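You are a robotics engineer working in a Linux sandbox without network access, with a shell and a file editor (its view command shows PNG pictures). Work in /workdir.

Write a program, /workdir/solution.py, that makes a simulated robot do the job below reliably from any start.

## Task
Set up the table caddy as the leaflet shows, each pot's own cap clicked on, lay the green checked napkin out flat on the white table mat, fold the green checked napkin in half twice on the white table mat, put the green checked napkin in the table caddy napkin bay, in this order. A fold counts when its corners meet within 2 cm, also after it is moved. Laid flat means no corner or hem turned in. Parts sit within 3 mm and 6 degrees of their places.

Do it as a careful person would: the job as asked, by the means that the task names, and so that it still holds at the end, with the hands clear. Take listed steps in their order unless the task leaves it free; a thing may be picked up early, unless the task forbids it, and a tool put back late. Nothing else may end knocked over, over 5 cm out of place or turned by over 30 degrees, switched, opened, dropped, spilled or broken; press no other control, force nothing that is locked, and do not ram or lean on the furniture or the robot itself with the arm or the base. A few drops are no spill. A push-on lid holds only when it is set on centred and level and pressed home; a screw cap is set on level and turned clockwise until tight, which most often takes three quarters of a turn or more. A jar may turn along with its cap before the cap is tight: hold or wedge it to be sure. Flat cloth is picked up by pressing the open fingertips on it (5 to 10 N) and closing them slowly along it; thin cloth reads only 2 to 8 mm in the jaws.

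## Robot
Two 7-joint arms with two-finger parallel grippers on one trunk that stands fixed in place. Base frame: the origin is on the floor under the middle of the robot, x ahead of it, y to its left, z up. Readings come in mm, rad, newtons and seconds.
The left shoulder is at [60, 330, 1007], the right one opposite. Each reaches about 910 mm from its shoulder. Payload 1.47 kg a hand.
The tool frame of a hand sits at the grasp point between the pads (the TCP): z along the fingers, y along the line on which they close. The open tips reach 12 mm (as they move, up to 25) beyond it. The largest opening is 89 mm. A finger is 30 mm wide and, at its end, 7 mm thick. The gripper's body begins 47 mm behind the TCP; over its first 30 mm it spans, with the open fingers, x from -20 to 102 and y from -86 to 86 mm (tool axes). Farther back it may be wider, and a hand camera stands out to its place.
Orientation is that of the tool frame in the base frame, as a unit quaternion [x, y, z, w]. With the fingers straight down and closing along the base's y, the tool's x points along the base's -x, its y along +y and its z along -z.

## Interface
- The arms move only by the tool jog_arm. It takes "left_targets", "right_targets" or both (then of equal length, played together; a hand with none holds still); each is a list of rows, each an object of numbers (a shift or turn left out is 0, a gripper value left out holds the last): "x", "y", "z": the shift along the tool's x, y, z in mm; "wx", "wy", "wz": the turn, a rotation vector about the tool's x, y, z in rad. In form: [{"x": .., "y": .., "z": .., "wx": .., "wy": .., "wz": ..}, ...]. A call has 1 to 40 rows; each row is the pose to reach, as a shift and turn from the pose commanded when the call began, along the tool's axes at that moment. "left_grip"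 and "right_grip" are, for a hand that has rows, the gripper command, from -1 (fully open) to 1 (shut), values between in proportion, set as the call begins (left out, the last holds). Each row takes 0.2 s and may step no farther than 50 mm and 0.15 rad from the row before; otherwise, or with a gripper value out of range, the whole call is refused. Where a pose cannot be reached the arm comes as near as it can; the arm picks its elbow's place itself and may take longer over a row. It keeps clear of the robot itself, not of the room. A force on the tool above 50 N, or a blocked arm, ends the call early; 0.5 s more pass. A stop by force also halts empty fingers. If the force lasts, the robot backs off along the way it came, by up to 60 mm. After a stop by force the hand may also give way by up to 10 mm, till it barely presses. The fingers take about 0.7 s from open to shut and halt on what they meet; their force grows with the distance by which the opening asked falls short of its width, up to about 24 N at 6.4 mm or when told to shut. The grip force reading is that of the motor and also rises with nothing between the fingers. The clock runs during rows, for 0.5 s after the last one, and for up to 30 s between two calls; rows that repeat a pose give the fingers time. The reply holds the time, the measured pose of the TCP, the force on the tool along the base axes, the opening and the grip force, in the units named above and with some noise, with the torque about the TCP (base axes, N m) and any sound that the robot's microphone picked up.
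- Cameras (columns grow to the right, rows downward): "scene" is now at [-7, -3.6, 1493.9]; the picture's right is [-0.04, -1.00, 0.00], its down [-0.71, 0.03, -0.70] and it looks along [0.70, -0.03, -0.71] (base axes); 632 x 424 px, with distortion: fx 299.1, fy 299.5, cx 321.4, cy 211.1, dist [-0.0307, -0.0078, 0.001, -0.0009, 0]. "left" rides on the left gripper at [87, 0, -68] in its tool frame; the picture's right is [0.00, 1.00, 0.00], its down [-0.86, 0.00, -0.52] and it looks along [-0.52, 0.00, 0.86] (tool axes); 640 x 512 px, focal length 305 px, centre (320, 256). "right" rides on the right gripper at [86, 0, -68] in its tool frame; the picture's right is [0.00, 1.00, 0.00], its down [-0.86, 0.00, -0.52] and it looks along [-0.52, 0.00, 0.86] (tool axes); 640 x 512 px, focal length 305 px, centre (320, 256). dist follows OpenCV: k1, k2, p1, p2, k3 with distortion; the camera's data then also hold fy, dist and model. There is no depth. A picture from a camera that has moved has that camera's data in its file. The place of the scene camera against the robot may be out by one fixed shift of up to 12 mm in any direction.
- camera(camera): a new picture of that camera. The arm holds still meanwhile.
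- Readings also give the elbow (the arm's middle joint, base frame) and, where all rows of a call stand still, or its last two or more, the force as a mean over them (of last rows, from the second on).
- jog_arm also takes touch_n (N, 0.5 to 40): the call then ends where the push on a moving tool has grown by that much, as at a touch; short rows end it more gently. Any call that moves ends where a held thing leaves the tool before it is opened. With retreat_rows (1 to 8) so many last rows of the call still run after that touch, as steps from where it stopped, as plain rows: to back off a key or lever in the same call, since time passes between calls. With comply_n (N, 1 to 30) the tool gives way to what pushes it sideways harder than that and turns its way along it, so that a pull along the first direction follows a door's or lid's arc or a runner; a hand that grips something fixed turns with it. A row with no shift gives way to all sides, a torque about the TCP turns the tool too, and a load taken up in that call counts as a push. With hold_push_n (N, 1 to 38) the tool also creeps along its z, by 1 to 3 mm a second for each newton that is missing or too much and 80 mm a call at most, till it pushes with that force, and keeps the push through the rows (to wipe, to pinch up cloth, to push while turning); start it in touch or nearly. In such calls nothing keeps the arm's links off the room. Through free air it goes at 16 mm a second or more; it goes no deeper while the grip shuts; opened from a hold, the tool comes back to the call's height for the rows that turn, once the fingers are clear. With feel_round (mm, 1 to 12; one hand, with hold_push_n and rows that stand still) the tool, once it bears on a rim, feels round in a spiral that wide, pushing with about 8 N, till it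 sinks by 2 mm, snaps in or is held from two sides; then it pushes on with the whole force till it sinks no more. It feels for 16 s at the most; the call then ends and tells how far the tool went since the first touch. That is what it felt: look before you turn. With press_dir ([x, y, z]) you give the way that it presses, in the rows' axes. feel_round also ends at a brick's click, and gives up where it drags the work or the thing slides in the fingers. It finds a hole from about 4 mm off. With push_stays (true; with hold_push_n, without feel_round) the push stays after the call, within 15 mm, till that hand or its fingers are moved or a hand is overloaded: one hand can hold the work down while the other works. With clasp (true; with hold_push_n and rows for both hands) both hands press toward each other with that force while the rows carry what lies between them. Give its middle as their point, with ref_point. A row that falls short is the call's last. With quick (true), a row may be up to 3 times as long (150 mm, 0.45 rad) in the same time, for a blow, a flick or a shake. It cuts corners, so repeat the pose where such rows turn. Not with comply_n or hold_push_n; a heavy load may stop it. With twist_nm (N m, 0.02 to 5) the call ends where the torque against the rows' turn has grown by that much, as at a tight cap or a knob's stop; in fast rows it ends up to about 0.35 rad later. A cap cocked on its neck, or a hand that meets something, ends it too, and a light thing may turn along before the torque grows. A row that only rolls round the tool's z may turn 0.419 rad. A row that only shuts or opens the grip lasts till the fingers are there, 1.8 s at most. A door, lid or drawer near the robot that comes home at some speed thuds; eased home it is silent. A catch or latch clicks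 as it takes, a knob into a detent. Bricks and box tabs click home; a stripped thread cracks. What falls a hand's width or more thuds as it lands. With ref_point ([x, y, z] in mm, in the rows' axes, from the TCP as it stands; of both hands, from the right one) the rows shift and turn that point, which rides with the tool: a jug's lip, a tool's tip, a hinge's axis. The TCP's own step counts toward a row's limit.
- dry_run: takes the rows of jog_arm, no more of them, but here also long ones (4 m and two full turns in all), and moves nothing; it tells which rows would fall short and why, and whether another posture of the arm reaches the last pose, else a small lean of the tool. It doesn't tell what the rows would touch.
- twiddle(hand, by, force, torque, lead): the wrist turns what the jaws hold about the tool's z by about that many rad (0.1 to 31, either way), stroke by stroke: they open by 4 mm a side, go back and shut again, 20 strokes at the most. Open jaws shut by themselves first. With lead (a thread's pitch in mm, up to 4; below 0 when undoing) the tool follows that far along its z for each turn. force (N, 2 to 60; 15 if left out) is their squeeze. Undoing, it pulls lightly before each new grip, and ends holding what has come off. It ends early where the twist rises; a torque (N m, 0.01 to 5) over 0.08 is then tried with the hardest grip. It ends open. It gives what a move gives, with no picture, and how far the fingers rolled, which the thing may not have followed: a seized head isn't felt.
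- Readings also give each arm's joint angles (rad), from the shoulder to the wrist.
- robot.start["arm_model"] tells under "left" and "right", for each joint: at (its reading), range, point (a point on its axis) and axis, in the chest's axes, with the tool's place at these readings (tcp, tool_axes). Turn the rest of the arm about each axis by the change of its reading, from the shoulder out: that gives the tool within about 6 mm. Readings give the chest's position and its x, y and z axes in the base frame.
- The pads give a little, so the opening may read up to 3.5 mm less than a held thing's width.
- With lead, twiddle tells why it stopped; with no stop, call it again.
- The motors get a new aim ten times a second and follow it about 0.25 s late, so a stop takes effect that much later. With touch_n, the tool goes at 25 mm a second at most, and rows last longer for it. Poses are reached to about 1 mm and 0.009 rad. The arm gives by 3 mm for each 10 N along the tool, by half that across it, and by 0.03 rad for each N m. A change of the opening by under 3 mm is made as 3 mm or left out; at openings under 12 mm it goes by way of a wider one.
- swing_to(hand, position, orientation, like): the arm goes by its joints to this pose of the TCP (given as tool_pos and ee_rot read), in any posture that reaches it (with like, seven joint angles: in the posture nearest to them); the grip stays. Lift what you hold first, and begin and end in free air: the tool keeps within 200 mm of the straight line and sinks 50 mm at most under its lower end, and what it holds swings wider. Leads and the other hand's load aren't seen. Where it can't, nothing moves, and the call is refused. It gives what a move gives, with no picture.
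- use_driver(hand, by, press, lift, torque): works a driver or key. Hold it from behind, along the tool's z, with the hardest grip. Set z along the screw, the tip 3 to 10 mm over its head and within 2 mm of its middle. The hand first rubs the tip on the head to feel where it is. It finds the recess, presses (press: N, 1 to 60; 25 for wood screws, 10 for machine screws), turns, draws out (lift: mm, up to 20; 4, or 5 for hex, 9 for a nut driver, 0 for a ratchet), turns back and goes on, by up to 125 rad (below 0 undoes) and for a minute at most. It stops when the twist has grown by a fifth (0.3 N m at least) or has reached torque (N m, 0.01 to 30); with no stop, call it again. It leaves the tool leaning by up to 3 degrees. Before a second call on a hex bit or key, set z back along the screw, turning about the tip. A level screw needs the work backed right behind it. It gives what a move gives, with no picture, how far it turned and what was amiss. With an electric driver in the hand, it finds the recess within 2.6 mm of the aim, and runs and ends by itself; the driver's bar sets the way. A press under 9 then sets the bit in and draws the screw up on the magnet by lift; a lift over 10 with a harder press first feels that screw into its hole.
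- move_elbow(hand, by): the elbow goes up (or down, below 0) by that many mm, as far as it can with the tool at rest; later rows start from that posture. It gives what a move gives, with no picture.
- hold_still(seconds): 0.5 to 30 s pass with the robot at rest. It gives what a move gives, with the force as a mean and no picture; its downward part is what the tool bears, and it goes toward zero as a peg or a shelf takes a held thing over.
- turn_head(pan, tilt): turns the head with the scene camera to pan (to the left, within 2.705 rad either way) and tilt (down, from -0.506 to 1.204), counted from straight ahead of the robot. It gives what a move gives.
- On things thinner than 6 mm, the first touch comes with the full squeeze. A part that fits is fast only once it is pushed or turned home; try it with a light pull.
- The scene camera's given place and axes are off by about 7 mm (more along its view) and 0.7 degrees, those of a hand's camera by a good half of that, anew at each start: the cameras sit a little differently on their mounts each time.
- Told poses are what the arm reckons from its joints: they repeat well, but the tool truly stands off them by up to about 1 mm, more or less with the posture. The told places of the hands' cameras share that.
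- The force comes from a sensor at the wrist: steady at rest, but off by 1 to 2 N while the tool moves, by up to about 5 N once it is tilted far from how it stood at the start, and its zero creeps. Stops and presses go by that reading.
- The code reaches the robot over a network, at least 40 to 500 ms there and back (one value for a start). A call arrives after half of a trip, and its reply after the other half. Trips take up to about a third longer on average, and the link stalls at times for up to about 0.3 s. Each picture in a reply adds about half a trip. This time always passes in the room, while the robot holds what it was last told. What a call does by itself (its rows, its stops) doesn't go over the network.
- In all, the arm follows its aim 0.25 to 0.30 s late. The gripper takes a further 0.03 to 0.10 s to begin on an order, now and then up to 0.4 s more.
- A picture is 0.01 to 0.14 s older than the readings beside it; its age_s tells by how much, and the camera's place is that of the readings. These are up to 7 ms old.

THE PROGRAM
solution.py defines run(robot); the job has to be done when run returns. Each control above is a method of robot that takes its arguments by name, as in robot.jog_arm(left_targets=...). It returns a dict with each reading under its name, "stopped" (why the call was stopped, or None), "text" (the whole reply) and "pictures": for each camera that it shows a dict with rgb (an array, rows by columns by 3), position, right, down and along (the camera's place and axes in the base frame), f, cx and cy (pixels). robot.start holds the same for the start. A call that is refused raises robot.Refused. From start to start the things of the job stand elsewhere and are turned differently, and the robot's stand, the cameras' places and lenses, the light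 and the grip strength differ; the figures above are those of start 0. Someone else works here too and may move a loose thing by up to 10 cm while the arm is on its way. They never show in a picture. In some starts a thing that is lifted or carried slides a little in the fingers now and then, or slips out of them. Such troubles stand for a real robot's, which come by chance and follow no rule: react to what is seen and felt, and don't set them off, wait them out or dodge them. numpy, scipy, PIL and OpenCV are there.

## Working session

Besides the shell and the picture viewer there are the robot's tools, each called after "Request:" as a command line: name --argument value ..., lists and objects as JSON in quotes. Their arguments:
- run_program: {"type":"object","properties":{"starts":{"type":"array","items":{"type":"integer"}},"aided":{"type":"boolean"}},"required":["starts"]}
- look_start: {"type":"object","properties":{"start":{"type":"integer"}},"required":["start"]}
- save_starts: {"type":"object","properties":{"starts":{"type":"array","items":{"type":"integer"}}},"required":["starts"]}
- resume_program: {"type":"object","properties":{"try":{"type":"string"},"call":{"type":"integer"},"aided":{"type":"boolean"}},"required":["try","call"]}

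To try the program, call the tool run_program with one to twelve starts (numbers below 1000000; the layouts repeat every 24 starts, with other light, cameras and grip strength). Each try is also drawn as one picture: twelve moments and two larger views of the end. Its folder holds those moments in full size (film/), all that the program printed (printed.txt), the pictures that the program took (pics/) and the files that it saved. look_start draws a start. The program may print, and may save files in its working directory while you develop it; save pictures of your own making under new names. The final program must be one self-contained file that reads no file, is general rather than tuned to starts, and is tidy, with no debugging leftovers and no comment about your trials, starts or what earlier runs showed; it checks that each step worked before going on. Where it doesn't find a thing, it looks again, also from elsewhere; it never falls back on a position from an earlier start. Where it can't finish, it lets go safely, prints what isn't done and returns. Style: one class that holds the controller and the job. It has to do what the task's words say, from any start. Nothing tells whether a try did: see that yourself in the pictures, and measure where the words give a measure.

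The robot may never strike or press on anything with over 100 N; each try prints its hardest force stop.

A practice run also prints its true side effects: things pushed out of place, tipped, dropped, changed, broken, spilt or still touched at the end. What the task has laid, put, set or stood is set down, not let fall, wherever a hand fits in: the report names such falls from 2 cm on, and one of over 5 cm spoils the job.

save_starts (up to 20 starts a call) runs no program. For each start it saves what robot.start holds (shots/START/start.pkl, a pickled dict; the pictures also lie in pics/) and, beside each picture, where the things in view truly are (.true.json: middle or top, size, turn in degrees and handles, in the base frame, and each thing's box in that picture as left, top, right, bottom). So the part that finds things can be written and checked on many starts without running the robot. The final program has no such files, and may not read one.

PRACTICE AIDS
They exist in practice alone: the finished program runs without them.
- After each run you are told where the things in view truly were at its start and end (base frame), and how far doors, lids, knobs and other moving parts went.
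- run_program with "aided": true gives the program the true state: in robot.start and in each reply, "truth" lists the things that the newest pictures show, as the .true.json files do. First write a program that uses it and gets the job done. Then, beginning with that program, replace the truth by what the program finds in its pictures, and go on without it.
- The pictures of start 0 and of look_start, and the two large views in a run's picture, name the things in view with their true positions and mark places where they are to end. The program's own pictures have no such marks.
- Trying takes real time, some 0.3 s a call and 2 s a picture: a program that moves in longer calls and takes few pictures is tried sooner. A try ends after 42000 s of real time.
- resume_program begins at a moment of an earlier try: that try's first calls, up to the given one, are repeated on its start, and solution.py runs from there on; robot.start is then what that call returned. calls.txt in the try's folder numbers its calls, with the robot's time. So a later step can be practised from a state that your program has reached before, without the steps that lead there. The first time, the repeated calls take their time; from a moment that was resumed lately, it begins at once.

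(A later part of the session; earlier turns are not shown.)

```bash
cd /workdir && cat src/e_cloth_sight.py src/f_cloth_hands.py
```

```text
    # ------------------------------------------------------------------ finding the mat and the napkin

    def look_down(self, place):
        """A picture from over a place, or from as near to it as the right hand gets."""
        self.move({RIGHT: [self.view_from(np.r_[np.clip(place, (560, -250), (700, 130)), 1130], 45)]}, WIDE, span=618)
        return self.look()

    def find_mat(self):
        """Find the middle of the mat and, before it, the table's front edge."""
        for place in ((660, 80), (700, -40), (600, 130)):
            pic = self.look_down(place)
            plan, shown = self.plan_view(pic, pic['log'], TABLE)
            red, green, blue = np.moveaxis(plan, 2, 0)
            shown &= green < red + 0.1
            wood, bright = np.percentile((blue - red)[shown], 20), np.percentile(green[shown], 90)
            white = (blue - red > wood + 0.3) & (green > bright - 0.45)
            size = int(MAT / CELL) | 1
            fits = cv2.blur((white - 0.5) * shown, (size, size), borderType=cv2.BORDER_CONSTANT)
            mat = GRID.reshape(-1, 2)[fits.argmax()]
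            x, y = np.arange(-100, -12, 0.5) + mat[0] - MAT / 2, np.arange(-MAT / 2, MAT / 2, 4) + mat[1]
            points = np.stack(np.meshgrid(x, y, TABLE), -1)[:, :, 0]
            points = points[self.in_view(pic, points).all(1)]
            if fits.max() > 0.25 and len(points) > 10:
                steps = np.diff(gaussian_filter1d(self.sample(pic['log'], self.project(pic, points)), 2, axis=1), axis=1)
                self.mat, self.edge = mat, x[np.median(np.linalg.norm(steps, axis=2), axis=0).argmax()] + 0.25
                return
        raise RuntimeError('the mat was not found')

    def green_outline(self, pic):
        """The rim of the largest green patch, anticlockwise, and the share of it that is hidden; or None."""
        plan, shown = self.plan_view(pic, pic['log'][..., 1] - pic['log'][..., 0], TABLE + 3)
        shown &= GRID[..., 0] > self.edge - 30
        if np.sum(shown & (plan > 0.12)) < 500:
            return None
        green = shown & (plan > np.percentile(plan[shown & (plan > 0.12)], 75) - 0.24)
        green = cv2.morphologyEx(green.astype(np.uint8), cv2.MORPH_OPEN, np.ones((3, 3)))
        green = cv2.morphologyEx(green, cv2.MORPH_CLOSE, cv2.getStructuringElement(cv2.MORPH_ELLIPSE, (13, 13)))
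        rim = max(cv2.findContours(green, cv2.RETR_EXTERNAL, cv2.CHAIN_APPROX_NONE)[0], key=cv2.contourArea)
        if cv2.contourArea(rim) * CELL ** 2 < 0.06 * NAPKIN ** 2:
            return None
        rows, columns = rim[:, 0, 1], rim[:, 0, 0]
        return GRID[rows, columns], 1 - cv2.erode(shown.astype(np.uint8), np.ones((5, 5)))[rows, columns].mean()

    def see_napkin(self, place):
        """A picture of the whole napkin and its outline; looks from elsewhere if it isn't at the place."""
        others = [self.mat, self.mat + (0, 200), self.mat - (150, 0), self.mat - (0, 300)]
        best = None
        while others:
            pic = self.look_down(place)
            found = self.green_outline(pic)
            if found is None:
                place = others.pop(0)
                continue
            if found[1] < 0.2 or best:
                return (pic, found[0]) if not best or found[1] < best[2] else best[:2]
            best, place = (pic, *found), found[0].mean(0) - 20
        raise RuntimeError('the napkin was not found')

    @staticmethod
    def walk(outline, start, distance):
        """The point of an outline that far from its point near start, anticlockwise if above 0."""
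        ahead = np.roll(outline, -np.argmin(np.linalg.norm(outline - start, axis=1)), axis=0)[::1 if distance > 0 else -1]
        return ahead[np.argmax(np.linalg.norm(ahead - start, axis=1) >= abs(distance))]

    def tips(self, outline):
        """The outline's tips as (place, direction they point in), the most promising first."""
        middle, found = outline.mean(0), []
        for tip in cv2.convexHull(outline.astype(np.float32))[:, 0].astype(float):
            out = tip - (self.walk(outline, tip, 45) + self.walk(outline, tip, -45)) / 2
            found.append((np.linalg.norm(out) + 0.1 * gap(tip, middle) + 8 * unit(out)[0], tip, heading(out)))
        found.sort(key=lambda entry: -entry[0])
        return [(tip, way) for i, (_, tip, way) in enumerate(found) if all(gap(tip, other) > 40 for _, other, _ in found[:i])]

    def has_stripe(self, pic, hem, outward):
        """Whether a pale stripe of the check runs along outside the green at these points."""
        offsets = np.arange(-42, 14.)
        points = hem[:, None] + offsets[:, None] * outward
        colours = np.median(self.sample(pic['log'], self.project(pic, np.dstack([points, np.full(points.shape[:2], TABLE + 2)]))), axis=0)
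        stripe, band, beyond = colours[colours[offsets < -5, 0].argmax()], colours[offsets == 5][0], colours[-1]
        return np.abs(band - stripe).max() < min(0.17, np.abs(band - beyond).max())

    def corners(self, pic, outline):
        """A four-cornered outline's near and far corners, each left and right, and the most that one is cut off."""
        box = cv2.boxPoints(cv2.minAreaRect(outline.astype(np.float32))).astype(float)
        box = box[np.argsort([heading(corner - box.mean(0)) for corner in box])]
        lines = []
        for a, b in zip(box, np.roll(box, -1, axis=0)):
            length, along = gap(a, b), unit(b - a)
            outward = np.array([along[1], -along[0]])
            s, d = (outline - a) @ along, (outline - a) @ outward
            steps = np.arange(22, length - 21, 3.)
            depth = median_filter([d[np.abs(s - step) < 2.5].max() for step in steps], 7) + CELL / 2
            stripe = STRIPE * self.has_stripe(pic, a + steps[:, None] * along + depth[:, None] * outward, outward)
            for end in (steps < 80, steps > length - 80):
                slope, offset = np.polyfit(steps[end], depth[end], 1)
                normal = unit(outward - slope * along)
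                lines.append((*normal, normal @ (a + offset * outward), stripe))
        pairs = np.roll(lines, 1, axis=0).reshape(4, 2, 4)
        green, whole = (np.linalg.solve(pairs[..., :2], pairs[..., 2:3] + k * pairs[..., 3:])[..., 0] for k in (0, 1))
        cut = np.linalg.norm(green[:, None] - outline, axis=2).min(1)
        return whole[[[3, 0], [2, 1]],], cut[[[3, 0], [2, 1]],]

    # ------------------------------------------------------------------ handling cloth

    @staticmethod
    def standing(xy, yaw, lean):
        """The pose that stands the fingertips on the table."""
        q = pose(xy, TABLE + 1, yaw, lean)
        return raised(q, np.abs(attitude(q).as_matrix()[2, :2]) @ (15, 7))

    def least_lean(self, hand, xy, way):
        """How far the fingers must lean along a given way to reach a place on the table."""
        for lean in sorted(range(-45, 58), key=abs):
            if self.posture(hand, self.standing(xy, way, lean * toward(way)))[0] < 614:
                return lean
        raise RuntimeError('the napkin is out of reach')

    def hover(self, spots, opening):
        self.move({h: [raised(q, 85), raised(q, 14)] for h, q in spots.items()}, opening, span=640)

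    def press_on(self, hands, force):
        """Stand the hands' fingertips on the cloth under them. Returns the options that keep up the push."""
        for hand in hands:
            self.shift({hand: -40 * UP}, touch_n=3.5)
        push = {'hold_push_n': force, 'press_dir': unit(np.mean([self.press_down(h) for h in hands], axis=0)).tolist()}
        self.shift({h: 0 * UP for h in hands}, 3, **push)
        return push

    def pinch(self, spots, opening=44):
        """Pinch up the cloth at each hand's (place, yaw), in a ridge along that yaw."""
        self.hover({h: self.standing(xy, yaw, self.least_lean(h, xy, yaw) * toward(yaw))
                    for h, (xy, yaw) in spots.items()}, opening)
        for hand in spots:
            self.shift({hand: 0 * UP}, grip=0, **self.press_on([hand], 7))
        self.shift({h: 25 * UP for h in spots}, 2, 0)
        self.check_cloth(spots)

    def check_cloth(self, hands):
        if any(self.width(hand) < 0.8 for hand in hands):
            raise RuntimeError('the napkin is not in the fingers')

    def drag(self, paths, opening=0):
        """Slide the cloth over the table under the fingertips."""
        self.hover({h: path[0] for h, path in paths.items()}, opening)
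        push = self.press_on(paths, 6)
        paths = {h: [raised(q, self.at(h)[2] - path[0][2]) for q in path[1:]] for h, path in paths.items()}
        self.move(paths, step=14, span=None, **push)
        self.rise(paths, TABLE + 85)

    def slide(self, ends, way, yaws):
        """Slide the cloth from one place to another under each hand, the fingers leaning a given way."""
        lean = max(self.least_lean(h, xy, way) for h in ends for xy in ends[h]) * toward(way)
        self.drag({h: [self.standing(xy, yaws[h], lean) for xy in ends[h]] for h in ends})

    @staticmethod
    def abreast(x, y, z, apart, yaws):
        """Poses for both hands side by side."""
        return [pose((x, y + SIDE[hand] * apart / 2), z, yaw) for hand, yaw in zip(HANDS, yaws)]

    def carry_cloth(self, pairs, step=48, span=605):
        """Take both hands, with the cloth in them, through pairs of poses."""
        self.move(dict(zip(HANDS, zip(*pairs))), step=step, span=span)
        self.check_cloth(HANDS)

    def stretch(self, most):
        """Draw the hands apart till the cloth is taut. Returns how far apart they are then."""
        between = self.at(LEFT)[:3] - self.at(RIGHT)[:3]
        each = (most - np.linalg.norm(between)) / 2
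        self.shift({h: SIDE[h] * each * unit(between) for h in HANDS}, int(each / 5), touch_n=3)
        self.check_cloth(HANDS)
        return gap(self.at(LEFT), self.at(RIGHT))

    def slanted(self, hand, x, y, z, tilt, splay):
        """A pose whose pads keep a hem along the table's edge, the fingers tipped forward and splayed to the left."""
        turn = (Rotation.from_euler('xy', [splay, -tilt], degrees=True)
                * Rotation.from_euler('xz', [180, SIDE[hand] * 90], degrees=True))
        return self.pose_of(hand, np.array([x, y, z]), turn)

    def scoop(self, places):
        """Take the hem that hangs over the table's edge by its faces, with each hand at its (y, splay)."""
        lower_tip = np.array([(-35, 30), (-35, -32), (-15, -28), (-5, -16), (-4, 4)]) + (self.edge, TABLE)
        paths = {}
        for hand, (y, splay) in places.items():
            tips = lower_tip + SCOOP_OPENING / 2 * toward(SCOOP_TILT) + (4 - splay / 4) * toward(SCOOP_TILT - 90)
            paths[hand] = [self.slanted(hand, x, y, z, SCOOP_TILT, splay) for x, z in tips]
        for hand in sorted(places, reverse=True):
            self.swing(hand, raised(paths[hand][0], 70), SCOOP_POSTURE[hand])
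        self.move({h: path[:1] for h, path in paths.items()}, SCOOP_OPENING, span=None)
        self.move({h: path[1:] for h, path in paths.items()}, step=12, span=None)
        self.shift({h: 0 * UP for h in places}, grip=0)
        self.check_cloth(places)

    def park(self):
        self.swing(LEFT, pose(PARK, 900, 0))
```

```bash
cd /workdir && cat src/g_napkin.py src/z_job.py dev/c4.py dev/hook.py dev/which.py
```

```text
    # ------------------------------------------------------------------ the napkin

    def draw_out(self, choice):
        """Take a tip of the heap in the left hand and trail the napkin over the mat like a kite."""
        _, outline = self.see_napkin(self.mat + (0, 200))
        tips = self.tips(outline)
        tip, way = tips[choice % len(tips)]
        yaw = way - 30
        self.move({RIGHT: [pose((600, -330), 960, 0)]})
        self.pinch({LEFT: (tip - 20 * toward(way), yaw)})
        x, y = self.mat - (75, 0)
        self.move({LEFT: [moved(pose(self.at(LEFT), 900, yaw), -45 * toward(way)), pose((x, y - 150), 1180, 65),
                          pose((x, y - 120), 1140, 65), pose((x, y + 20), 1080, 65), pose((x, y + 295), 770, 60)]})
        self.check_cloth([LEFT])

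    def open_out(self):
        """Hold the kite's far hem too and lay the napkin down away from the robot, which bares a second corner."""
        _, outline = self.see_napkin(self.mat - (75, -20))
        tail = outline[np.linalg.norm(outline - self.at(LEFT)[:2], axis=1).argmax()]
        along = unit(self.walk(outline, tail, 90) - self.walk(outline, tail, 20))
        inward = toward(heading(along) + 90)
        straight = 90
        while straight < 200 and abs((self.walk(outline, tail, straight + 10) - self.walk(outline, tail, 50)) @ inward) < 12:
            straight += 10
        self.pinch({RIGHT: (self.walk(outline, tail, max(80, straight - 35)) + 15 * inward, heading(along))}, 50)
        y, yaws = self.mat[1] + 60, (30, 10)
        self.carry_cloth([[moved(self.at(h), (-15, 0, 120)) for h in HANDS], self.abreast(610, y, 1050, 290, yaws)])
        apart = self.stretch(420) - 8
        self.carry_cloth([self.abreast(self.edge + dx, y + dy, z, apart, yaws) for dx, dy, z in
                          ((-25, 0, 1010), (-25, 0, 950), (95, 0, 890), (285, 10, 790), (345, 10, 760))], 38)
        self.move({RIGHT: [moved(self.at(RIGHT), (-25, -10, 60))]}, 60, wait=1)

    def take_second_corner(self):
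        _, outline = self.see_napkin(self.mat - (45, 0))
        corner = outline[outline[:, 0].argmin()]
        hem = heading(self.walk(outline, corner, -110) - self.walk(outline, corner, -20))
        self.pinch({RIGHT: (corner + 12 * toward(hem) + 23 * toward(hem - 90), hem)})
        self.carry_cloth([[moved(self.at(LEFT), (-60, -20, 150)), moved(self.at(RIGHT), (20, -60, 150))],
                          self.abreast(700, self.lane() + 25, 1085, 260, (90, 90))])

    def take_near_corners(self, corners):
        """Lift a napkin that lies open, but not flat, by its near corners."""
        near, far = corners
        across = unit(near[0] - near[1])
        self.pinch({h: (near[i] + 30 * unit(far[i] - near[i]) - 20 * SIDE[h] * across, heading(across))
                    for i, h in enumerate(HANDS)})
        self.carry_cloth([[moved(self.at(h), (40, 0, 150)) for h in HANDS],
                          self.abreast(700, self.lane() + 25, 1085, 260, (90, 90))])

    def lay_toward_robot(self):
        """Lay the napkin down from two held corners and let these hang off the table's edge, where they straighten."""
        apart = self.stretch(350) - 5

        def poses(*way):
            return [self.abreast(self.edge + dx, self.lane() + 25, z, apart, (90, 90)) for dx, z in way]

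        self.carry_cloth(poses(*LAY[0]), LAY[1])
        self.carry_cloth(poses(*LAY[2]), LAY[3])
        self.move(dict(zip(HANDS, zip(*poses((-38, 765), (-33, 830), (92, 900))))), 36, 30, wait=1)
        self.park()

    def lane(self):
        """The y of the napkin's middle: as near the mat's as the caddy leaves room for."""
        middle, inward = self.caddy
        side = max((middle + depth * toward(inward) + 107 * toward(inward + 90))[1] for depth in (-40, 242))
        return max(self.mat[1] + 5, side + NAPKIN / 2 + 12)

    def see_corners(self, x, y=None):
        return self.corners(*self.see_napkin((x - 20, (self.lane() if y is None else y) - 15)))

    def pull_onto_mat(self):
        (_, far), _ = self.see_corners(self.edge + 150)
        across = unit(far[0] - far[1])
        ahead = toward(heading(across) - 90)
        goal = np.array([self.mat[0] + NAPKIN - MAT / 2 + 10 - 25, self.lane()])
        half = gap(*far) / 2 - 24
        self.slide({h: (corner - 25 * (ahead + SIDE[h] * across), goal + (0, SIDE[h] * half))
                    for h, corner in zip(HANDS, far)}, 14, {h: 14 for h in HANDS})
        self.park()

    def fold_once(self, corners):
        """Lift the napkin by the middles of its sides, so that it hangs doubled, and lay it down so."""
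        sides = corners.mean(0)
        across = unit(sides[0] - sides[1])
        self.pinch({h: (side - 20 * SIDE[h] * across, heading(across)) for h, side in zip(HANDS, sides)})
        apart = gap(self.at(LEFT), self.at(RIGHT))

        def poses(*way):
            return [[moved(q, (0, 0, 0, 0, lean)) for q in self.abreast(self.mat[0] + dx, self.lane() + 10, z, apart, (90, 90))]
                    for dx, z, lean in way]

        self.carry_cloth([[raised(self.at(h), 150) for h in HANDS]]
                         + poses((65, 915, 0), (55, 880, 0), (-55, 790, 30), (-145, 750, 30)), 28, 625)
        self.move(dict(zip(HANDS, zip(*poses((-180, 775, 30), (-185, 830, 30), (-115, 900, 0))))), 30, 25, wait=1)
        self.park()

    def hang_over_edge(self, corners, y):
        """Slide the napkin till its near hem hangs a little over the table's edge, square to it."""
        near, far = corners
        across = unit(near[0] - near[1])
        half = gap(*near) / 2 - 22
        self.slide({h: (near[i] + 42 * unit(far[i] - near[i]) - 22 * SIDE[h] * across,
                        (self.edge - OVERHANG + 42, y + SIDE[h] * half)) for i, h in enumerate(HANDS)},
                   0, {h: SIDE[h] * 90 for h in HANDS})
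        self.park()

    def fold_again(self, corners):
        """Carry the strip's near corners, which hang over the table's edge, onto the far ones."""
        near, far = corners
        self.scoop({h: (near[i][1] - 17 * SIDE[h], SPLAY[h]) for i, h in enumerate(HANDS)})
        ends = {h: np.array([far[i][0] - TAB_FALL, self.at(h)[1] + far[1][1] - near[1][1]]) for i, h in enumerate(HANDS)}
        tilt = next((t for t in range(10, SCOOP_TILT) if all(
            self.posture(h, self.slanted(h, x + 12, y, RELEASE_Z, t, SPLAY[h]))[0] < 622 for h, (x, y) in ends.items())), SCOOP_TILT)
        paths = {}
        for hand, end in ends.items():
            start = self.at(hand)
            paths[hand] = [self.slanted(hand, *(start[:2] + (end - start[:2]) * share), RELEASE_Z + height,
                                        SCOOP_TILT + (tilt - SCOOP_TILT) * min(share / 0.6, 1), SPLAY[hand])
                           for share, height in ((0.12, 40), (0.36, 110), (0.54, 112), (0.88, 36), (1, 0))]
        self.move(paths, step=22, span=None)
        self.check_cloth(HANDS)
        self.move({h: [moved(path[-1], shift) for shift in RELEASE] for h, path in paths.items()}, RELEASE_OPENING, 20, None, wait=2)
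        self.park()

    def turn_strip(self, corners, y):
        """Slide the once folded napkin round till its right end points at the robot."""
        left, right = corners.mean(0)
        start, goal = (left + right) / 2, np.array([self.edge + NAPKIN / 2 + 25, y])
        half, way = gap(left, right) / 2 - 32, heading(left - right)
        paths = {LEFT: [], RIGHT: []}
        for share in np.linspace(0, 1, 10):
            middle = start + (goal - start) * (min(share * 4, 1), share) + (0, 35 * np.sin(np.pi * share))
            yaw = way * (1 - share)
            for hand, lean in ((LEFT, min(77 * share, 35)), (RIGHT, 30 + 10 * share)):
                paths[hand].append(self.standing(middle + SIDE[hand] * half * toward(yaw), yaw, lean * toward(yaw)))
        self.drag(paths)
        self.move({h: [raised(q, 85) for q in path[-3::-3]] for h, path in paths.items()}, span=None)
        self.park()

    def over_bay(self, offset, z, tilt):
        """The right hand's pose that far left of the bay's middle, with the napkin's crease along the bay's side."""
        middle, inward = self.caddy
        place = middle + WELLS_TO_BAY * toward(inward) + offset * toward(inward + 90)
        q = self.slanted(RIGHT, *place, z, tilt, BAY_SPLAY)
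        return pose(place, z, wrap(q[3] + inward + 90), np.linalg.norm(q[4:]) * toward(heading(q[4:]) + inward + 90))

    def turn_packet(self, corners, y):
        """Slide the twice folded napkin half way round, till its hems hang a little over the table's edge."""
        near, far = corners
        way = heading(near[0] - near[1]) - 90
        hems = near.mean(0) + np.mean((far - near) @ toward(way)) * toward(way)
        start, pivot = hems - HOLD * toward(way), np.array([self.edge + 135, y])
        path = [self.standing(start, way, self.least_lean(RIGHT, start, way) * toward(way))]
        path += [self.standing(pivot + (NAPKIN / 4 - HOLD) * toward(yaw), yaw, (0, 0)) for yaw in np.linspace(way, 180, 7)]
        self.drag({RIGHT: path + [self.standing((self.edge - OVERHANG2 + HOLD, y), 180, (0, 0))]}, TURN_OPENING)

    def slide_packet(self, corners, y):
        near, far = corners
        way = heading(near[0] - near[1]) - 90
        self.slide({RIGHT: (near.mean(0) + 42 * toward(way), (self.edge - OVERHANG2 + 42, y))}, 0, {RIGHT: -90})

    def put_in_bay(self, corners):
        """Take the folded napkin by its hems and trail it over the caddy's side wall into the bay."""
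        self.scoop({RIGHT: (corners[..., 1].mean(), BAY_SPLAY)})
        x, y = self.at(RIGHT)[:2]
        self.move({RIGHT: [self.slanted(RIGHT, x + 45, y, 830, 25, BAY_SPLAY), self.slanted(RIGHT, x + 110, y, 925, 0, BAY_SPLAY),
                           self.over_bay(130, 985, 0)]}, step=25, span=635)
        pic = self.look()
        if not (self.track_caddy(pic, 2) or self.find_caddy([pic])):
            raise RuntimeError('the caddy was not found')
        self.move({RIGHT: [self.over_bay(*way) for way in BAY_WAY]}, step=25, span=635)
        self.check_cloth([RIGHT])
        self.move({RIGHT: [self.over_bay(-68, 795, 28), self.over_bay(-72, 880, 28)]}, 30, 25, 635, wait=2)

    # ------------------------------------------------------------------ the job

    def let_go(self):
        """Set down what the hands hold and take them clear."""
        if self.carried and self.width(RIGHT) > 30:
            taken = self.carried[1]
            self.rise([RIGHT], 860)
            self.move({RIGHT: [pose(taken, 860, taken[3], taken[4:]), raised(taken, 18)]}, span=None)
            self.shift({RIGHT: -30 * UP}, 8, touch_n=4)
        self.carried = None
        self.grip(RIGHT, 58)
        self.rise(HANDS, 880)

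    def attempt(self, step, tries, *args):
        """Do a step, starting it over from a new look if it goes wrong."""
        for tries_left in reversed(range(tries)):
            try:
                return step(*args)
            except RuntimeError as trouble:
                print('Trouble:', trouble)
                self.let_go()
                if not tries_left:
                    raise

    def set_up_caddy(self):
        self.swing(LEFT, pose((680, 390), 900, 0))
        self.swing(RIGHT, self.view_from((660, -340, 1060), -70))
        self.attempt(self.survey, 2)
        if ('pot', 'white') in self.parts and ('pot', 'green') in self.parts:
            self.board_yaw = np.clip(heading(self.parts['pot', 'green'] - self.parts['pot', 'white']), -25, 25)
        for step in (self.put_pot, self.put_cap):
            for colour in COLOURS:
                self.attempt(step, 5, colour)

    def run(self):
        steps = [('set up the caddy', self.set_up_caddy)]
        for done, (_, step) in enumerate(steps):
            try:
                step()
            except RuntimeError:
                print('Not done:', ', '.join(name for name, _ in steps[done:]))
                return
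        print('Done.')


def run(robot):
    CaddyJob(robot).run()
# napkin alone: fold-2 offset, packet turned and taken by its hems
def shot(job, name):
    r = job.robot.camera(camera='scene'); job.n += 1
    pickle.dump({'pic': r['pictures']['scene'], 'truth': r.get('truth')}, open(f'p{job.n:02d}_{name}.pkl', 'wb'))
    t = [t for t in r.get('truth') or [] if 'own_corners' in t]
    if t: log('   napkin', name, t[0]['own_corners'], t[0]['lies_open'], t[0]['top_z'])
def main(job):
    k = which(job.robot) % 12; G = globals()
    hems = k % 3 == 2; G['OVERHANG2'] = 27. if hems else (23., 26.)[k % 3]; G['TURN_OPENING'] = (44, 24)[k // 6]; G['HOLD'] = 70
    log('   VAR', k, hems, OVERHANG2, TURN_OPENING)
    job.swing(LEFT, pose((680, 390), 900, 0)); job.swing(RIGHT, job.view_from((660, -340, 1060), -70))
    job.survey()
    job.find_mat(); log('   MAT', job.mat, job.edge, job.lane())
    def see(tag, *a):
        job.tag = tag; r = job.see_corners(*a); log('   CORNERS', r[0].round().tolist(), r[1].round().tolist()); return r[0]
    cc = job.check_cloth
    def check(hands):
        who = chain()[:2]
        if who[0] in ('scoop', 'fold_again', 'put_in_bay'): shot(job, 'S' + who[0])
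        cc(hands)
    job.check_cloth = check
    job.draw_out(0)
    for _ in range(3):
        try:
            job.tag = 'kite'; job.open_out(); job.tag = 'mid'; job.take_second_corner(); break
        except RuntimeError as e:
            log('   TROUBLE', e)
            x, y = job.mat - (75, 0)
            job.move({RIGHT: [pose((600, -330), 1000, 0)]}, 60)
            job.move({LEFT: [pose((x, y + 150), 1120, 65), pose((x, y - 150), 1180, 65), pose((x, y - 120), 1140, 65), pose((x, y + 20), 1080, 65), pose((x, y + 295), 770, 60)]})
    job.lay_toward_robot(); job.tag = 'laid'; job.pull_onto_mat()
    job.fold_once(see('flat', job.mat[0]))
    y = job.lane() - 35
    job.turn_strip(see('fold1', job.mat[0] - 70), y)
    job.hang_over_edge(see('turned', job.edge + 190, y), y)
    job.fold_again(see('edge2', job.edge + 150, y))
    (job.turn_packet if hems else job.slide_packet)(see('fold2', job.edge + 200, y), y)
    job.put_in_bay(see('edge', job.edge + 80, y))
    job.tag = 'end'; job.look_down(job.caddy[0] + (100, 0))


# ---- development only
import pickle, sys, builtins, traceback
np.set_printoptions(precision=1, suppress=True, linewidth=200, legacy='1.25')
LOG = open('log.txt', 'w')
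def log(*a): LOG.write(' '.join(map(str, a)) + '\n'); LOG.flush()
def print(*a): log('>>>', *a); builtins.print(*a)
def chain():
    f, out = sys._getframe(2), []
    while f:
        if f.f_code.co_name not in ('call', 'jog', 'attempt', 'run', 'look', '<module>') and isinstance(f.f_locals.get('self'), CaddyJob): out.append(f.f_code.co_name)
        f = f.f_back
    return out
class Dev(CaddyJob):
    n = 0; calls = 0; truth = {}; tag = None
    def call(self, name, **a):
        try: r = super().call(name, **a)
        except RuntimeError as e: log('   ! REFUSED', str(e)[:200]); raise
        self.calls += 1; S = self.state
        self.truth = {**self.truth, **{t['name']: t for t in r.get('truth') or []}}
        notes = [l[:110] for l in r['text'].split('\n') if l != 'taken' and 'as much as was asked' not in l and not l.startswith(('time', 'left_', 'right_', 'chest', 'head', 'left joints', 'right joints', 'stops so', 'hardest press', 'the force on the tool changed'))]
        if name != 'camera':
            hs = [h for h in HANDS if h + '_targets' in a or a.get('hand') == h]
            log(f"#{self.calls} t={S['time']:.0f} {'<'.join(chain()[:2])}", *[f"{h[0]}{self.at(h).round().astype(int).tolist()} w={self.width(h)} Fz={S[h+'_force'][2]} e={round(S[h+'_elbow'][1])}".replace(', ', ',') for h in hs], *['! ' + l for l in notes])
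            if S['left_elbow'][1] > 385 and LEFT in hs: log('   ! ELBOW', S['left_elbow'], S['left_joint angles'])
        return r
    def look(self):
        pic = super().look(); self.n += 1; name = self.tag or chain()[0]; self.tag = None
        pickle.dump({'pic': self.state['pictures'][RIGHT], 'truth': self.state.get('truth'), 'mount': self.mount, 'read': {k: v for k, v in self.state.items() if k not in ('pictures', 'truth', 'text', 'arm_model')}}, open(f'p{self.n:02d}_{name}.pkl', 'wb'))
        t = [t for t in self.state.get('truth') or [] if 'napkin' in t['name'] and 'own_corners' in t]
        log(f'   look p{self.n:02d}_{name} after #{self.calls}')
        if t and self.mat is not None: log('   napkin', name, t[0]['own_corners'], t[0]['lies_open'], t[0]['top_z'])
        return pic
    def confirm(self, pic, kind, colour, foot, reach=7., rise=0.):
        r = super().confirm(pic, kind, colour, foot, reach, rise)
        if chain()[0] not in ('calibrate', 'track_caddy', 'find_parts'): log('   confirm', kind, colour, np.array(foot), '->', r, round(float(self.fit(pic, kind, foot, reach, rise)[1]), 2))
        return r
    def calibrate(self, pics): super().calibrate(pics); log('   mount', self.mount)
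    def find_parts(self, pics): super().find_parts(pics); log('   caddy', self.caddy, {k[1][0] + k[0]: v[:2] for k, v in self.parts.items()})
    def wanted_turn(self, *a):
        r = super().wanted_turn(*a)
        if a: log('   turn', round(r, 1))
        return r
def run(robot):
    job = Dev(robot)
    try: main(job)
    except Exception: log(traceback.format_exc()); builtins.print('CRASH', traceback.format_exc()[-60:])
def main(job): job.run()
HEADS = {0: [-0.038, 0.794], 1: [-0.119, 0.7], 2: [0.047, 0.632], 3: [0.134, 0.689], 4: [-0.042, 0.796], 5: [-0.075, 0.789], 6: [0.012, 0.801], 7: [-0.023, 0.796], 8: [-0.01, 0.707], 9: [-0.152, 0.684], 10: [0.052, 0.646], 11: [0.002, 0.791], 12: [0.077, 0.686], 13: [0.012, 0.785], 14: [-0.033, 0.791], 15: [0.098, 0.771], 16: [-0.148, 0.74], 17: [-0.065, 0.805], 18: [-0.063, 0.796], 19: [0.002, 0.803], 20: [-0.068, 0.798], 21: [-0.002, 0.791], 22: [0.009, 0.789], 23: [-0.106, 0.819]}
def which(robot):
    h = robot.start['head pan, tilt']
    return min(HEADS, key=lambda i: abs(HEADS[i][0] - h[0]) + abs(HEADS[i][1] - h[1]))
```

```bash
cd /workdir && ls runs | tail -14 && ls runs/026_start0 && grep -v "^   napkin\|look p" runs/026_start0/log.txt | tail -42 | cut -c1-200 && cat tools/mock.py && cat tools/multi.py
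```

```text
025_start22
025_start23
026_start0
026_start1
026_start10
026_start11
026_start2
026_start3
026_start4
026_start5
026_start6
026_start7
026_start8
026_start9
calls.txt
film
film.png
log.txt
p01_survey.pkl
p02_survey.pkl
p03_survey.pkl
p04_look_down.pkl
p05_look_down.pkl
p06_kite.pkl
p07_mid.pkl
p08_kite.pkl
p09_mid.pkl
p10_laid.pkl
p11_flat.pkl
p12_fold1.pkl
p13_turned.pkl
p14_edge2.pkl
p15_Sscoop.pkl
p16_Sfold_again.pkl
p17_fold2.pkl
p18_edge.pkl
p19_Sscoop.pkl
p20_put_in_bay.pkl
p21_Sput_in_bay.pkl
p22_end.pkl
pics
printed.txt
solution.py
#90 t=241 shift<press_on r[662,-43,749,90,0,30] w=0.0 Fz=1.4 e=-345
#91 t=243 shift<press_on l[662,227,742,90,0,0] w=0.0 Fz=6.7 e=262 r[662,-43,749,90,0,30] w=0.0 Fz=6.0 e=-345
#92 t=248 move<drag l[834,48,750,0,35,0] w=0.0 Fz=6.6 e=214 r[565,48,752,0,40,0] w=0.0 Fz=6.6 e=-51
#93 t=250 shift<rise l[833,49,815,0,35,0] w=0.0 Fz=-1.5 e=220 r[563,48,819,0,40,0] w=0.0 Fz=0.1 e=-66
#94 t=253 move<turn_strip l[699,230,829,80,2,8] w=0.0 Fz=-0.2 e=254 r[655,-33,834,80,5,31] w=0.0 Fz=-0.2 e=-213
#95 t=256 swing<park l[680,390,900,0,0,0] w=0.0 Fz=-0.3 e=349
#96 t=258 move<look_down r[657,15,1007,45,22,22] w=88.8 Fz=0.1 e=-208
   CORNERS [[[534.0, 133.0], [534.0, -33.0]], [[873.0, 126.0], [866.0, -37.0]]] [[4.0, 5.0], [3.0, 3.0]]
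#98 t=264 move<hover l[576,111,754,90,0,0] w=0.0 Fz=0.3 e=238 r[578,-13,755,-90,0,0] w=0.0 Fz=0.3 e=-95
#99 t=265 shift<press_on l[576,111,742,90,0,0] w=0.0 Fz=0.6 e=235
#100 t=267 shift<press_on r[578,-13,742,-90,0,0] w=0.0 Fz=1.1 e=-94
#101 t=269 shift<press_on l[577,110,742,90,0,0] w=0.0 Fz=7.6 e=235 r[578,-12,742,-90,0,0] w=0.0 Fz=7.0 e=-94
#102 t=270 move<drag l[527,109,742,90,1,0] w=0.0 Fz=5.7 e=241 r[527,-13,742,-90,0,0] w=0.0 Fz=5.6 e=-93
#103 t=272 shift<rise l[524,110,821,90,0,0] w=0.0 Fz=-0.6 e=262 r[526,-13,821,-90,0,0] w=0.0 Fz=0.5 e=-113
#104 t=275 swing<park l[680,390,901,0,0,0] w=0.0 Fz=-0.2 e=347
#105 t=280 move<look_down r[617,14,1007,45,16,18] w=88.8 Fz=-0.1 e=-216
   CORNERS [[[495.0, 129.0], [498.0, -31.0]], [[822.0, 125.0], [818.0, -37.0]]] [[3.0, 1.0], [4.0, 1.0]]
#107 t=284 swing<scoop r[488,-14,859,-83,49,18] w=88.8 Fz=-0.1 e=-194
#108 t=288 swing<scoop l[491,112,858,90,50,0] w=0.0 Fz=-2.3 e=181
#109 t=289 move<scoop l[492,112,787,90,50,1] w=52.1 Fz=-2.2 e=130 r[487,-13,790,-82,49,19] w=52.1 Fz=0.1 e=-138
#110 t=292 move<scoop l[521,112,761,90,50,0] w=52.1 Fz=-1.9 e=126 r[519,-13,765,-83,49,18] w=52.1 Fz=0.2 e=-122
#111 t=294 shift<scoop l[521,112,761,90,50,0] w=2.4 Fz=-2.0 e=125 r[519,-13,764,-83,49,18] w=1.9 Fz=-0.1 e=-121
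#112 t=300 move<fold_again l[793,106,759,90,21,0] w=2.4 Fz=-1.2 e=171 r[789,-19,760,-87,20,16] w=1.9 Fz=0.0 e=-251
#113 t=303 move<fold_again l[763,104,871,90,21,0] w=24.5 Fz=-1.0 e=171 r[758,-21,870,-87,21,16] w=24.0 Fz=0.2 e=-265
#114 t=306 swing<park l[680,390,900,0,0,0] w=24.5 Fz=-0.7 e=349
#115 t=310 move<look_down r[668,14,1007,45,22,22] w=88.8 Fz=-0.4 e=-329
   CORNERS [[[655.0, 137.0], [655.0, -32.0]], [[834.0, 125.0], [824.0, -40.0]]] [[2.0, 2.0], [1.0, 3.0]]
#117 t=316 move<hover r[696,52,756,-90,14,0] w=0.0 Fz=-0.2 e=-187
#118 t=318 shift<press_on r[696,53,743,-90,14,0] w=0.0 Fz=1.0 e=-185
#119 t=319 shift<press_on r[697,53,743,-90,14,0] w=0.0 Fz=5.5 e=-185
#120 t=322 move<drag r[527,49,743,-90,14,0] w=0.0 Fz=6.2 e=-195
#121 t=324 shift<rise r[525,48,820,-90,14,0] w=0.0 Fz=-0.1 e=-218
#122 t=328 move<look_down r[548,13,1006,45,4,9] w=88.3 Fz=0.1 e=-283
   CORNERS [[[489.0, 131.0], [485.0, -38.0]], [[661.0, 124.0], [652.0, -44.0]]] [[3.0, 1.0], [2.0, 2.0]]
#124 t=332 swing<scoop r[490,43,858,-88,50,6] w=88.3 Fz=-0.1 e=-104
#125 t=334 move<scoop r[491,43,788,-87,50,6] w=51.6 Fz=0.0 e=-83
#126 t=337 move<scoop r[521,43,762,-87,50,6] w=51.6 Fz=-0.7 e=-73
#127 t=339 shift<scoop r[521,44,762,-88,50,5] w=4.1 Fz=0.1 e=-71
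#128 t=344 move<put_in_bay r[736,-105,985,-6,9,5] w=4.1 Fz=-0.1 e=-220
#130 t=351 move<put_in_bay r[715,-290,768,-5,-2,28] w=3.6 Fz=-0.5 e=-317
#131 t=354 move<put_in_bay r[714,-306,880,-5,-2,28] w=29.5 Fz=0.1 e=-331
#132 t=356 move<look_down r[670,-240,1007,45,12,21] w=88.3 Fz=-0.6 e=-301
"""Kinematic stand-in: checks row limits and replays saved pictures. usage: mock.py START pkl..."""
import sys, os, pickle, numpy as np, runpy, tempfile
from scipy.spatial.transform import Rotation as Rot
sys.path.insert(0,'/workdir/tools'); import ik
class Refused(Exception): pass
class Mock:
    Refused = Refused
    def __init__(s, start, pics):
        s.start = pickle.load(open(f'/workdir/shots/{start}/start.pkl', 'rb')); s.pics = pics; s.n = 0
        s.start['truth'] = __import__('json').load(open(f'/workdir/shots/{start}/pics/000_scene.true.json'))['things']
        s.st = {k: v for k, v in s.start.items() if k not in ('pictures', 'truth', 'arm_model')}; s.st['text'] = 'taken'; s.st['stopped'] = None
    def follow(s, h, p, R, q=None, it=4):
        q, err, el = ik.solve(h, s.st[h + '_joint angles'] if q is None else q, np.array(p), R, it=it)
        s.st[h + '_joint angles'] = q.round(3).tolist(); s.st[h + '_elbow'] = el.round().tolist()
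        if err > 3 or (h == 'left' and el[1] > 375): s.warn.append((s.n + 1, h[0], int(err), int(el[1])))
    warn = []
    def out(s): s.n += 1; return dict(s.st)
    def jog_arm(s, **k):
        for h in ('left', 'right'):
            rows = k.get(h + '_targets')
            if not rows: continue
            assert 1 <= len(rows) <= 40
            p0 = np.array(s.st[h + '_tool_pos']); R0 = Rot.from_quat(s.st[h + '_ee_rot']); p, R = np.zeros(3), Rot.identity()
            for r in rows:
                q = np.array([r.get(a, 0) for a in 'xyz']); Q = Rot.from_rotvec([r.get(a, 0) for a in ('wx', 'wy', 'wz')])
                if np.linalg.norm(q - p) > 50 or (R.inv() * Q).magnitude() > 0.15: raise Refused(f'row too long {np.linalg.norm(q-p)} {(R.inv()*Q).magnitude()}')
                p, R = q, Q
                if not k.get('touch_n'): s.follow(h, p0 + R0.apply(p), R0 * R)
            if k.get('touch_n'): p = p * 0.3
            s.st[h + '_tool_pos'] = (p0 + R0.apply(p)).tolist(); s.st[h + '_ee_rot'] = (R0 * R).as_quat().tolist()
            if h + '_grip' in k: assert -1 <= k[h + '_grip'] <= 1; s.st[h + '_grip_width'] = max(2., (1 - k[h + '_grip']) * 44.5)
        s.st['time'] = round(s.st['time'] + 0.5 + 0.2 * len(rows or k.get('left_targets')), 1)
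        return s.out()
    def swing_to(s, hand, position, orientation, like=None):
        s.follow(hand, position, Rot.from_quat(orientation), like, 40)
        s.st[hand + '_tool_pos'] = list(position); s.st[hand + '_ee_rot'] = list(orientation); s.st['time'] += 2; return s.out()
    def camera(s, camera):
        D = pickle.load(open(s.pics.pop(0) if len(s.pics) > 1 else s.pics[0], 'rb'))
        return {'text': 'taken', 'stopped': None, 'pictures': {camera: D['pic']}, 'truth': D.get('truth')}
    def hold_still(s, seconds): return s.out()
    def turn_head(s, pan, tilt): return s.out()
    def move_elbow(s, hand, by): return s.out()
if __name__ == '__main__':
    pics = [os.path.abspath(p) for p in sys.argv[2:]]; os.chdir(tempfile.mkdtemp())
    m = Mock(int(sys.argv[1]), pics); runpy.run_path('/workdir/solution.py')['run'](m); print('ok', m.n, 'calls', m.st['time'], 's', os.getcwd(), 'warn', list({w[:2]: w for w in m.warn}.values()))
import sys,glob,pickle,cv2,numpy as np,re
sys.path.insert(0,'/workdir/tools')
from geo import *
# multi.py run cols scale mode idx...   (mode: raw | ortho) rows=idx, cols=starts
run=sys.argv[1]; cols=int(sys.argv[2]); sc=float(sys.argv[3]); mode=sys.argv[4]
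a=run.split('_')
ds=sorted(glob.glob(f'/workdir/runs/{int(a[0]):03d}_*'),key=lambda d:int(re.findall(r'\d+',d)[-1]))
if len(a)>1: ds=[d for d in ds if d.split('start')[-1] in a[1:]]
ims=[]
for key in sys.argv[5:]:
  for d in ds:
    fs=sorted(glob.glob(d+'/p[0-9]*.pkl'),key=lambda f:int(re.findall(r'/p(\d+)',f)[-1]))
    if key.lstrip('-').isdigit(): sel=[fs[int(key)-(int(key)>0)]] if abs(int(key))<=len(fs) else []
    elif key.endswith('$'): sel=[f for f in fs if key[:-1] in f.split('/')[-1]][-1:]
    else: sel=[f for f in fs if key in f.split('/')[-1]]
    for f in sel:
        D=pickle.load(open(f,'rb'))
        if mode!='raw':
            box=(490,950,-130,450) if mode=='ortho' else tuple(map(int,mode.split(',')))
            c=ortho(D['pic'],*box,743,sc)[:,:,::-1].copy()
            for t in D.get('truth') or []:
                for i,q in enumerate(t.get('own_corners',[])):
                    uv=(int((box[3]-q[1])*sc),int((box[1]-q[0])*sc)); cv2.circle(c,uv,3,(0,0,255),-1); cv2.putText(c,str(i),uv,0,0.5,(0,0,255),1)
        else:
            im=D['pic']['rgb'][:,:,::-1]
            c=np.zeros((512,640,3),np.uint8); c[:im.shape[0],:im.shape[1]]=im
            c=cv2.resize(c,None,fx=sc,fy=sc,interpolation=cv2.INTER_CUBIC if sc>1 else cv2.INTER_AREA)
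        cv2.putText(c,d.split('start')[-1]+' '+f.split('/')[-1][:-4],(4,16),0,0.55,(0,255,255),1); ims.append(c)
while len(ims)%cols: ims.append(ims[0]*0)
cv2.imwrite('/workdir/view/a.png',np.vstack([np.hstack(ims[i:i+cols]) for i in range(0,len(ims),cols)]))
```

```bash
cd /workdir && cat tools/shapes.py tools/corners.py tools/offline.py tools/stage.py; cat dev/k2.py; nproc; free -g
```

```text
import sys,glob,re,numpy as np,cv2
sys.path.insert(0,'/workdir/tools'); import offline as O
tag=sys.argv[1]; rows=[]
for run in sys.argv[2:]:
  for f in sorted(glob.glob(f'/workdir/runs/{int(run):03d}_*/p*_{tag}.pkl'),key=lambda f:int(re.findall(r'start(\d+)',f)[0])):
    j=O.job(); pic,t=O.pic(j,f)
    if t is None: continue
    K=np.array(t['own_corners'])[:,:2]; D=np.linalg.norm(K[:,None]-K[None],axis=2)
    try: o,hid=j.green_outline(pic); C,cut=j.corners(pic,o)
    except Exception as e: print(f[14:26],'ERR',repr(e)[:50]); continue
    w=np.linalg.norm(C[:,0]-C[:,1],axis=1); l=np.linalg.norm(C[1]-C[0],axis=1)
    box=sorted(cv2.minAreaRect(o.astype(np.float32))[1]); fill=cv2.contourArea(o.astype(np.float32))/box[0]/box[1]
    if tag=='flat': key=-min(D[i,(i+1)%4] for i in range(4)); tr=f"side {-key:.0f} open {t['lies_open']}"
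    elif tag in('fold1','turned'): key=min(max(D[0,1],D[2,3]),max(D[0,3],D[1,2])); tr=f'pairs {key:.0f}'
    elif tag=='edge2':
        n=K[K[:,0]<650].mean(0); fa=K[K[:,0]>650].mean(0); key=(C[1,1,1]-C[0,1,1])-(fa[1]-n[1]); tr=f'dy err {key:.0f} left {(C[1,0,1]-C[0,0,1])-(fa[1]-n[1]):.0f} farx err {C[1,1,0]-fa[0]:.0f}'
    else: key=D.max(); tr=f'all {key:.0f}'
    rows.append((key,f"{f[15:26].replace('_start','/').strip('/p'):6s} {tr} | w {w.round().astype(int)} l {l.round().astype(int)} cut {cut.ravel().round().astype(int)} box {np.round(box).astype(int)} fill {fill:.2f}"))
for k,r in sorted(rows): print(r)
import sys,glob,re,ast,numpy as np
# corners.py RUN names... : per start, lies_open and corner spread for the named looks
run=int(sys.argv[1])
for d in sorted(glob.glob(f'/workdir/runs/{run:03d}_*'),key=lambda d:int(re.findall(r'\d+',d)[-1])):
    out=[]
    for l in open(d+'/log.txt'):
        m=re.match(r'\s+napkin (\S+) (\[\[.*\]\]) (\S+) (\S+)',l)
        if m and m[1] in sys.argv[2:]:
            K=np.array(ast.literal_eval(m[2])); D=np.linalg.norm(K[:,None]-K[None],axis=2)
            pr=min(max(D[0,1],D[2,3]),max(D[0,3],D[1,2]))
            out.append(f"{m[1]} {m[3]} top{float(m[4])-740:.0f} pairs{pr:.0f} all{D.max():.0f}")
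    print(d.split('start')[-1],' | '.join(out))
"""job = offline.job(); pic = offline.pic(job, pkl)"""
import sys, os, glob, pickle, numpy as np, types
from scipy.spatial.transform import Rotation
np.set_printoptions(precision=1, suppress=True, linewidth=200, legacy='1.25')
G = {}; exec(''.join(open(f).read() for f in sorted(glob.glob('/workdir/src/*.py'))), G)
def job():
    j = G['CaddyJob'](types.SimpleNamespace(start={})); j.edge = 505.; j.mat = np.array([735, 79.]); return j
def pic(j, f):
    D = pickle.load(open(f, 'rb')); j.state = dict(D['read']); j.mount = np.array(D.get('mount', np.zeros(6)))
    j.call = lambda *a, **k: {'pictures': {'right': D['pic']}}
    t = [t for t in D.get('truth') or [] if 'own_corners' in t]
    return j.look(), (t[0] if t else None)
import sys,glob,re,ast
# stage.py RUN starts(comma) regex : compact log lines
for s in sys.argv[2].split(','):
    print('==',s)
    for l in open(glob.glob(f'/workdir/runs/{int(sys.argv[1]):03d}_start{s}')[0]+'/log.txt'):
        if re.search(sys.argv[3],l):
            l=re.sub(r'\.0\b','',l.strip()); l=re.sub(r' t=\d+| e=-?\d+|napkin ','',l).replace(', ',',')
            print(' ',l[:int(sys.argv[4]) if len(sys.argv)>4 else 170])
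# cloth-free walk through the folding motions
def main(job):
    k = which(job.robot) % 4
    job.caddy = (np.array([600., -230]), 0.)
    job.swing(LEFT, pose((680, 390), 900, 0)); job.swing(RIGHT, job.view_from((660, -340, 1060), -70))
    job.find_mat(); log('   MAT', job.mat, job.edge)
    pic, o = job.see_napkin(job.mat + (0, 200)); log('   TIPS', [(t.round(), round(w)) for t, w in job.tips(o)])
    job.check_cloth = lambda h: None
    SPLAY[LEFT] = (0, 0, -8, 0)[k]; lane = (84, 105, 84, 84)[k]; job.lane = lambda: lane
    def rect(x0, x1, y, w): return np.array([[[x0, y + w / 2], [x0, y - w / 2]], [[x1, y + w / 2], [x1, y - w / 2]]], float)
    def see(*a): job.move({RIGHT: [job.view_from((640, 70, 1130), 45)]}, WIDE, span=618); return job.next, None
    job.see_corners = see
    def do(tag, nxt, f, *a):
        job.next = nxt
        try: f(*a)
        except RuntimeError as e: log('   FAIL', tag, str(e)[:150])
        see()
    y = lane - 35
    do('f1', rect(485, 818, lane, 333), job.fold, rect(555, 888, lane, 333), lane)
    do('turn', None, job.turn_strip, rect(654, 820, lane, 333), y)
    do('f2', rect(485, 818, y, 166), job.fold, rect(530, 863, y, 166), y)
    do('bay', rect(485, 651, y, 166), job.put_in_bay, rect(654, 820, y, 166))
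2
               total        used        free      shared  buff/cache   available
Mem:               3           0           3           0           0           3
Swap:              0           0           0
```

```bash
cd /workdir && for t in flat fold1 fold2; do echo == $t; python3 tools/shapes.py $t 25 26 | awk 'NR%2==1 || NR>19'; done
```

```text
== flat
26/0   side 332 open 0.99 | w [332 333] l [336 338] cut [2 1 3 4] box [326 327] fill 0.97
25/19  side 327 open 0.98 | w [329 326] l [334 333] cut [2 2 1 4] box [323 328] fill 0.95
26/4   side 326 open 0.98 | w [330 327] l [335 339] cut [1 6 2 4] box [328 330] fill 0.95
25/23  side 326 open 0.99 | w [329 326] l [336 330] cut [1 3 3 2] box [324 328] fill 0.95
25/14  side 325 open 0.97 | w [334 327] l [337 334] cut [1 2 4 4] box [326 330] fill 0.95
26/11  side 325 open 0.99 | w [327 320] l [329 330] cut [2 1 1 2] box [324 324] fill 0.96
26/1   side 324 open 0.99 | w [330 327] l [335 331] cut [2 2 3 6] box [324 328] fill 0.96
26/8   side 324 open 0.99 | w [329 325] l [335 332] cut [1 2 3 3] box [326 326] fill 0.96
26/5   side 323 open 0.99 | w [333 325] l [335 336] cut [2 3 2 6] box [323 328] fill 0.96
25/12  side 321 open 0.99 | w [334 324] l [338 333] cut [2 3 2 5] box [328 330] fill 0.95
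26/2   side 321 open 0.99 | w [328 319] l [334 331] cut [1 3 2 3] box [326 328] fill 0.94
25/22  side 319 open 0.98 | w [331 317] l [335 338] cut [1 4 3 3] box [323 331] fill 0.94
25/20  side 313 open 0.99 | w [331 328] l [333 332] cut [ 2  3  0 11] box [324 326] fill 0.96
26/9   side 310 open 0.99 | w [332 327] l [336 336] cut [ 3  2  1 12] box [325 330] fill 0.95
25/16  side 308 open 0.98 | w [326 327] l [334 335] cut [ 1  3  3 14] box [327 328] fill 0.94
== fold1
26/0   pairs 2 | w [336 331] l [161 163] cut [3 2 1 2] box [162 326] fill 0.97
26/8   pairs 3 | w [330 334] l [162 160] cut [2 2 5 2] box [163 326] fill 0.96
26/11  pairs 4 | w [330 332] l [159 156] cut [2 3 2 1] box [161 323] fill 0.96
25/21  pairs 4 | w [330 337] l [164 157] cut [2 1 6 3] box [163 326] fill 0.95
26/3   pairs 5 | w [339 344] l [171 167] cut [4 0 1 3] box [162 324] fill 0.96
26/10  pairs 6 | w [330 337] l [160 158] cut [1 3 4 4] box [162 324] fill 0.96
25/12  pairs 6 | w [334 334] l [171 169] cut [1 3 3 1] box [166 327] fill 0.94
26/2   pairs 7 | w [330 335] l [161 162] cut [3 4 6 3] box [164 326] fill 0.94
26/6   pairs 7 | w [329 337] l [163 163] cut [3 3 1 4] box [163 328] fill 0.95
25/14  pairs 8 | w [329 338] l [162 162] cut [1 2 4 4] box [164 327] fill 0.95
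25/15  pairs 9 | w [330 338] l [161 163] cut [2 2 2 3] box [164 328] fill 0.94
25/13  pairs 10 | w [324 332] l [173 173] cut [2 5 2 5] box [163 327] fill 0.92
26/9   pairs 14 | w [329 333] l [170 169] cut [2 1 3 5] box [163 327] fill 0.96
25/20  pairs 17 | w [337 329] l [161 161] cut [4 4 2 5] box [163 325] fill 0.96
25/16  pairs 20 | w [330 335] l [163 163] cut [ 3  3  4 11] box [163 326] fill 0.95
== fold2
25/12  all 4 | w [170 165] l [172 164] cut [2 1 3 2] box [162 162] fill 0.94
25/15  all 6 | w [165 181] l [164 164] cut [ 2  2  1 13] box [157 167] fill 0.90
26/0   all 6 | w [168 165] l [170 169] cut [2 2 1 3] box [161 161] fill 0.95
25/22  all 6 | w [169 166] l [167 158] cut [2 2 1 3] box [159 161] fill 0.93
25/21  all 10 | w [167 165] l [169 159] cut [2 1 2 1] box [158 160] fill 0.94
26/11  all 12 | w [164 163] l [161 158] cut [2 1 2 2] box [158 162] fill 0.90
26/6   all 15 | w [172 168] l [166 158] cut [1 2 2 2] box [158 162] fill 0.93
26/1   all 20 | w [166 193] l [165 162] cut [1 3 1 9] box [156 172] fill 0.91
25/23  all 23 | w [155 174] l [168 176] cut [ 2  1  0 12] box [156 172] fill 0.91
26/7   all 24 | w [172 191] l [165 162] cut [ 2  2  1 10] box [157 172] fill 0.91
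25/20  all 24 | w [152 176] l [177 169] cut [2 0 2 3] box [159 172] fill 0.91
25/16  all 24 | w [150 170] l [170 175] cut [1 1 1 6] box [154 170] fill 0.92
26/2   all 24 | w [165 198] l [164 179] cut [ 1  3  2 21] box [162 170] fill 0.89
25/17  all 26 | w [167 164] l [175 174] cut [2 3 1 1] box [159 160] fill 0.94
25/14  all 30 | w [155 178] l [178 177] cut [ 2  2  3 14] box [160 175] fill 0.91
```

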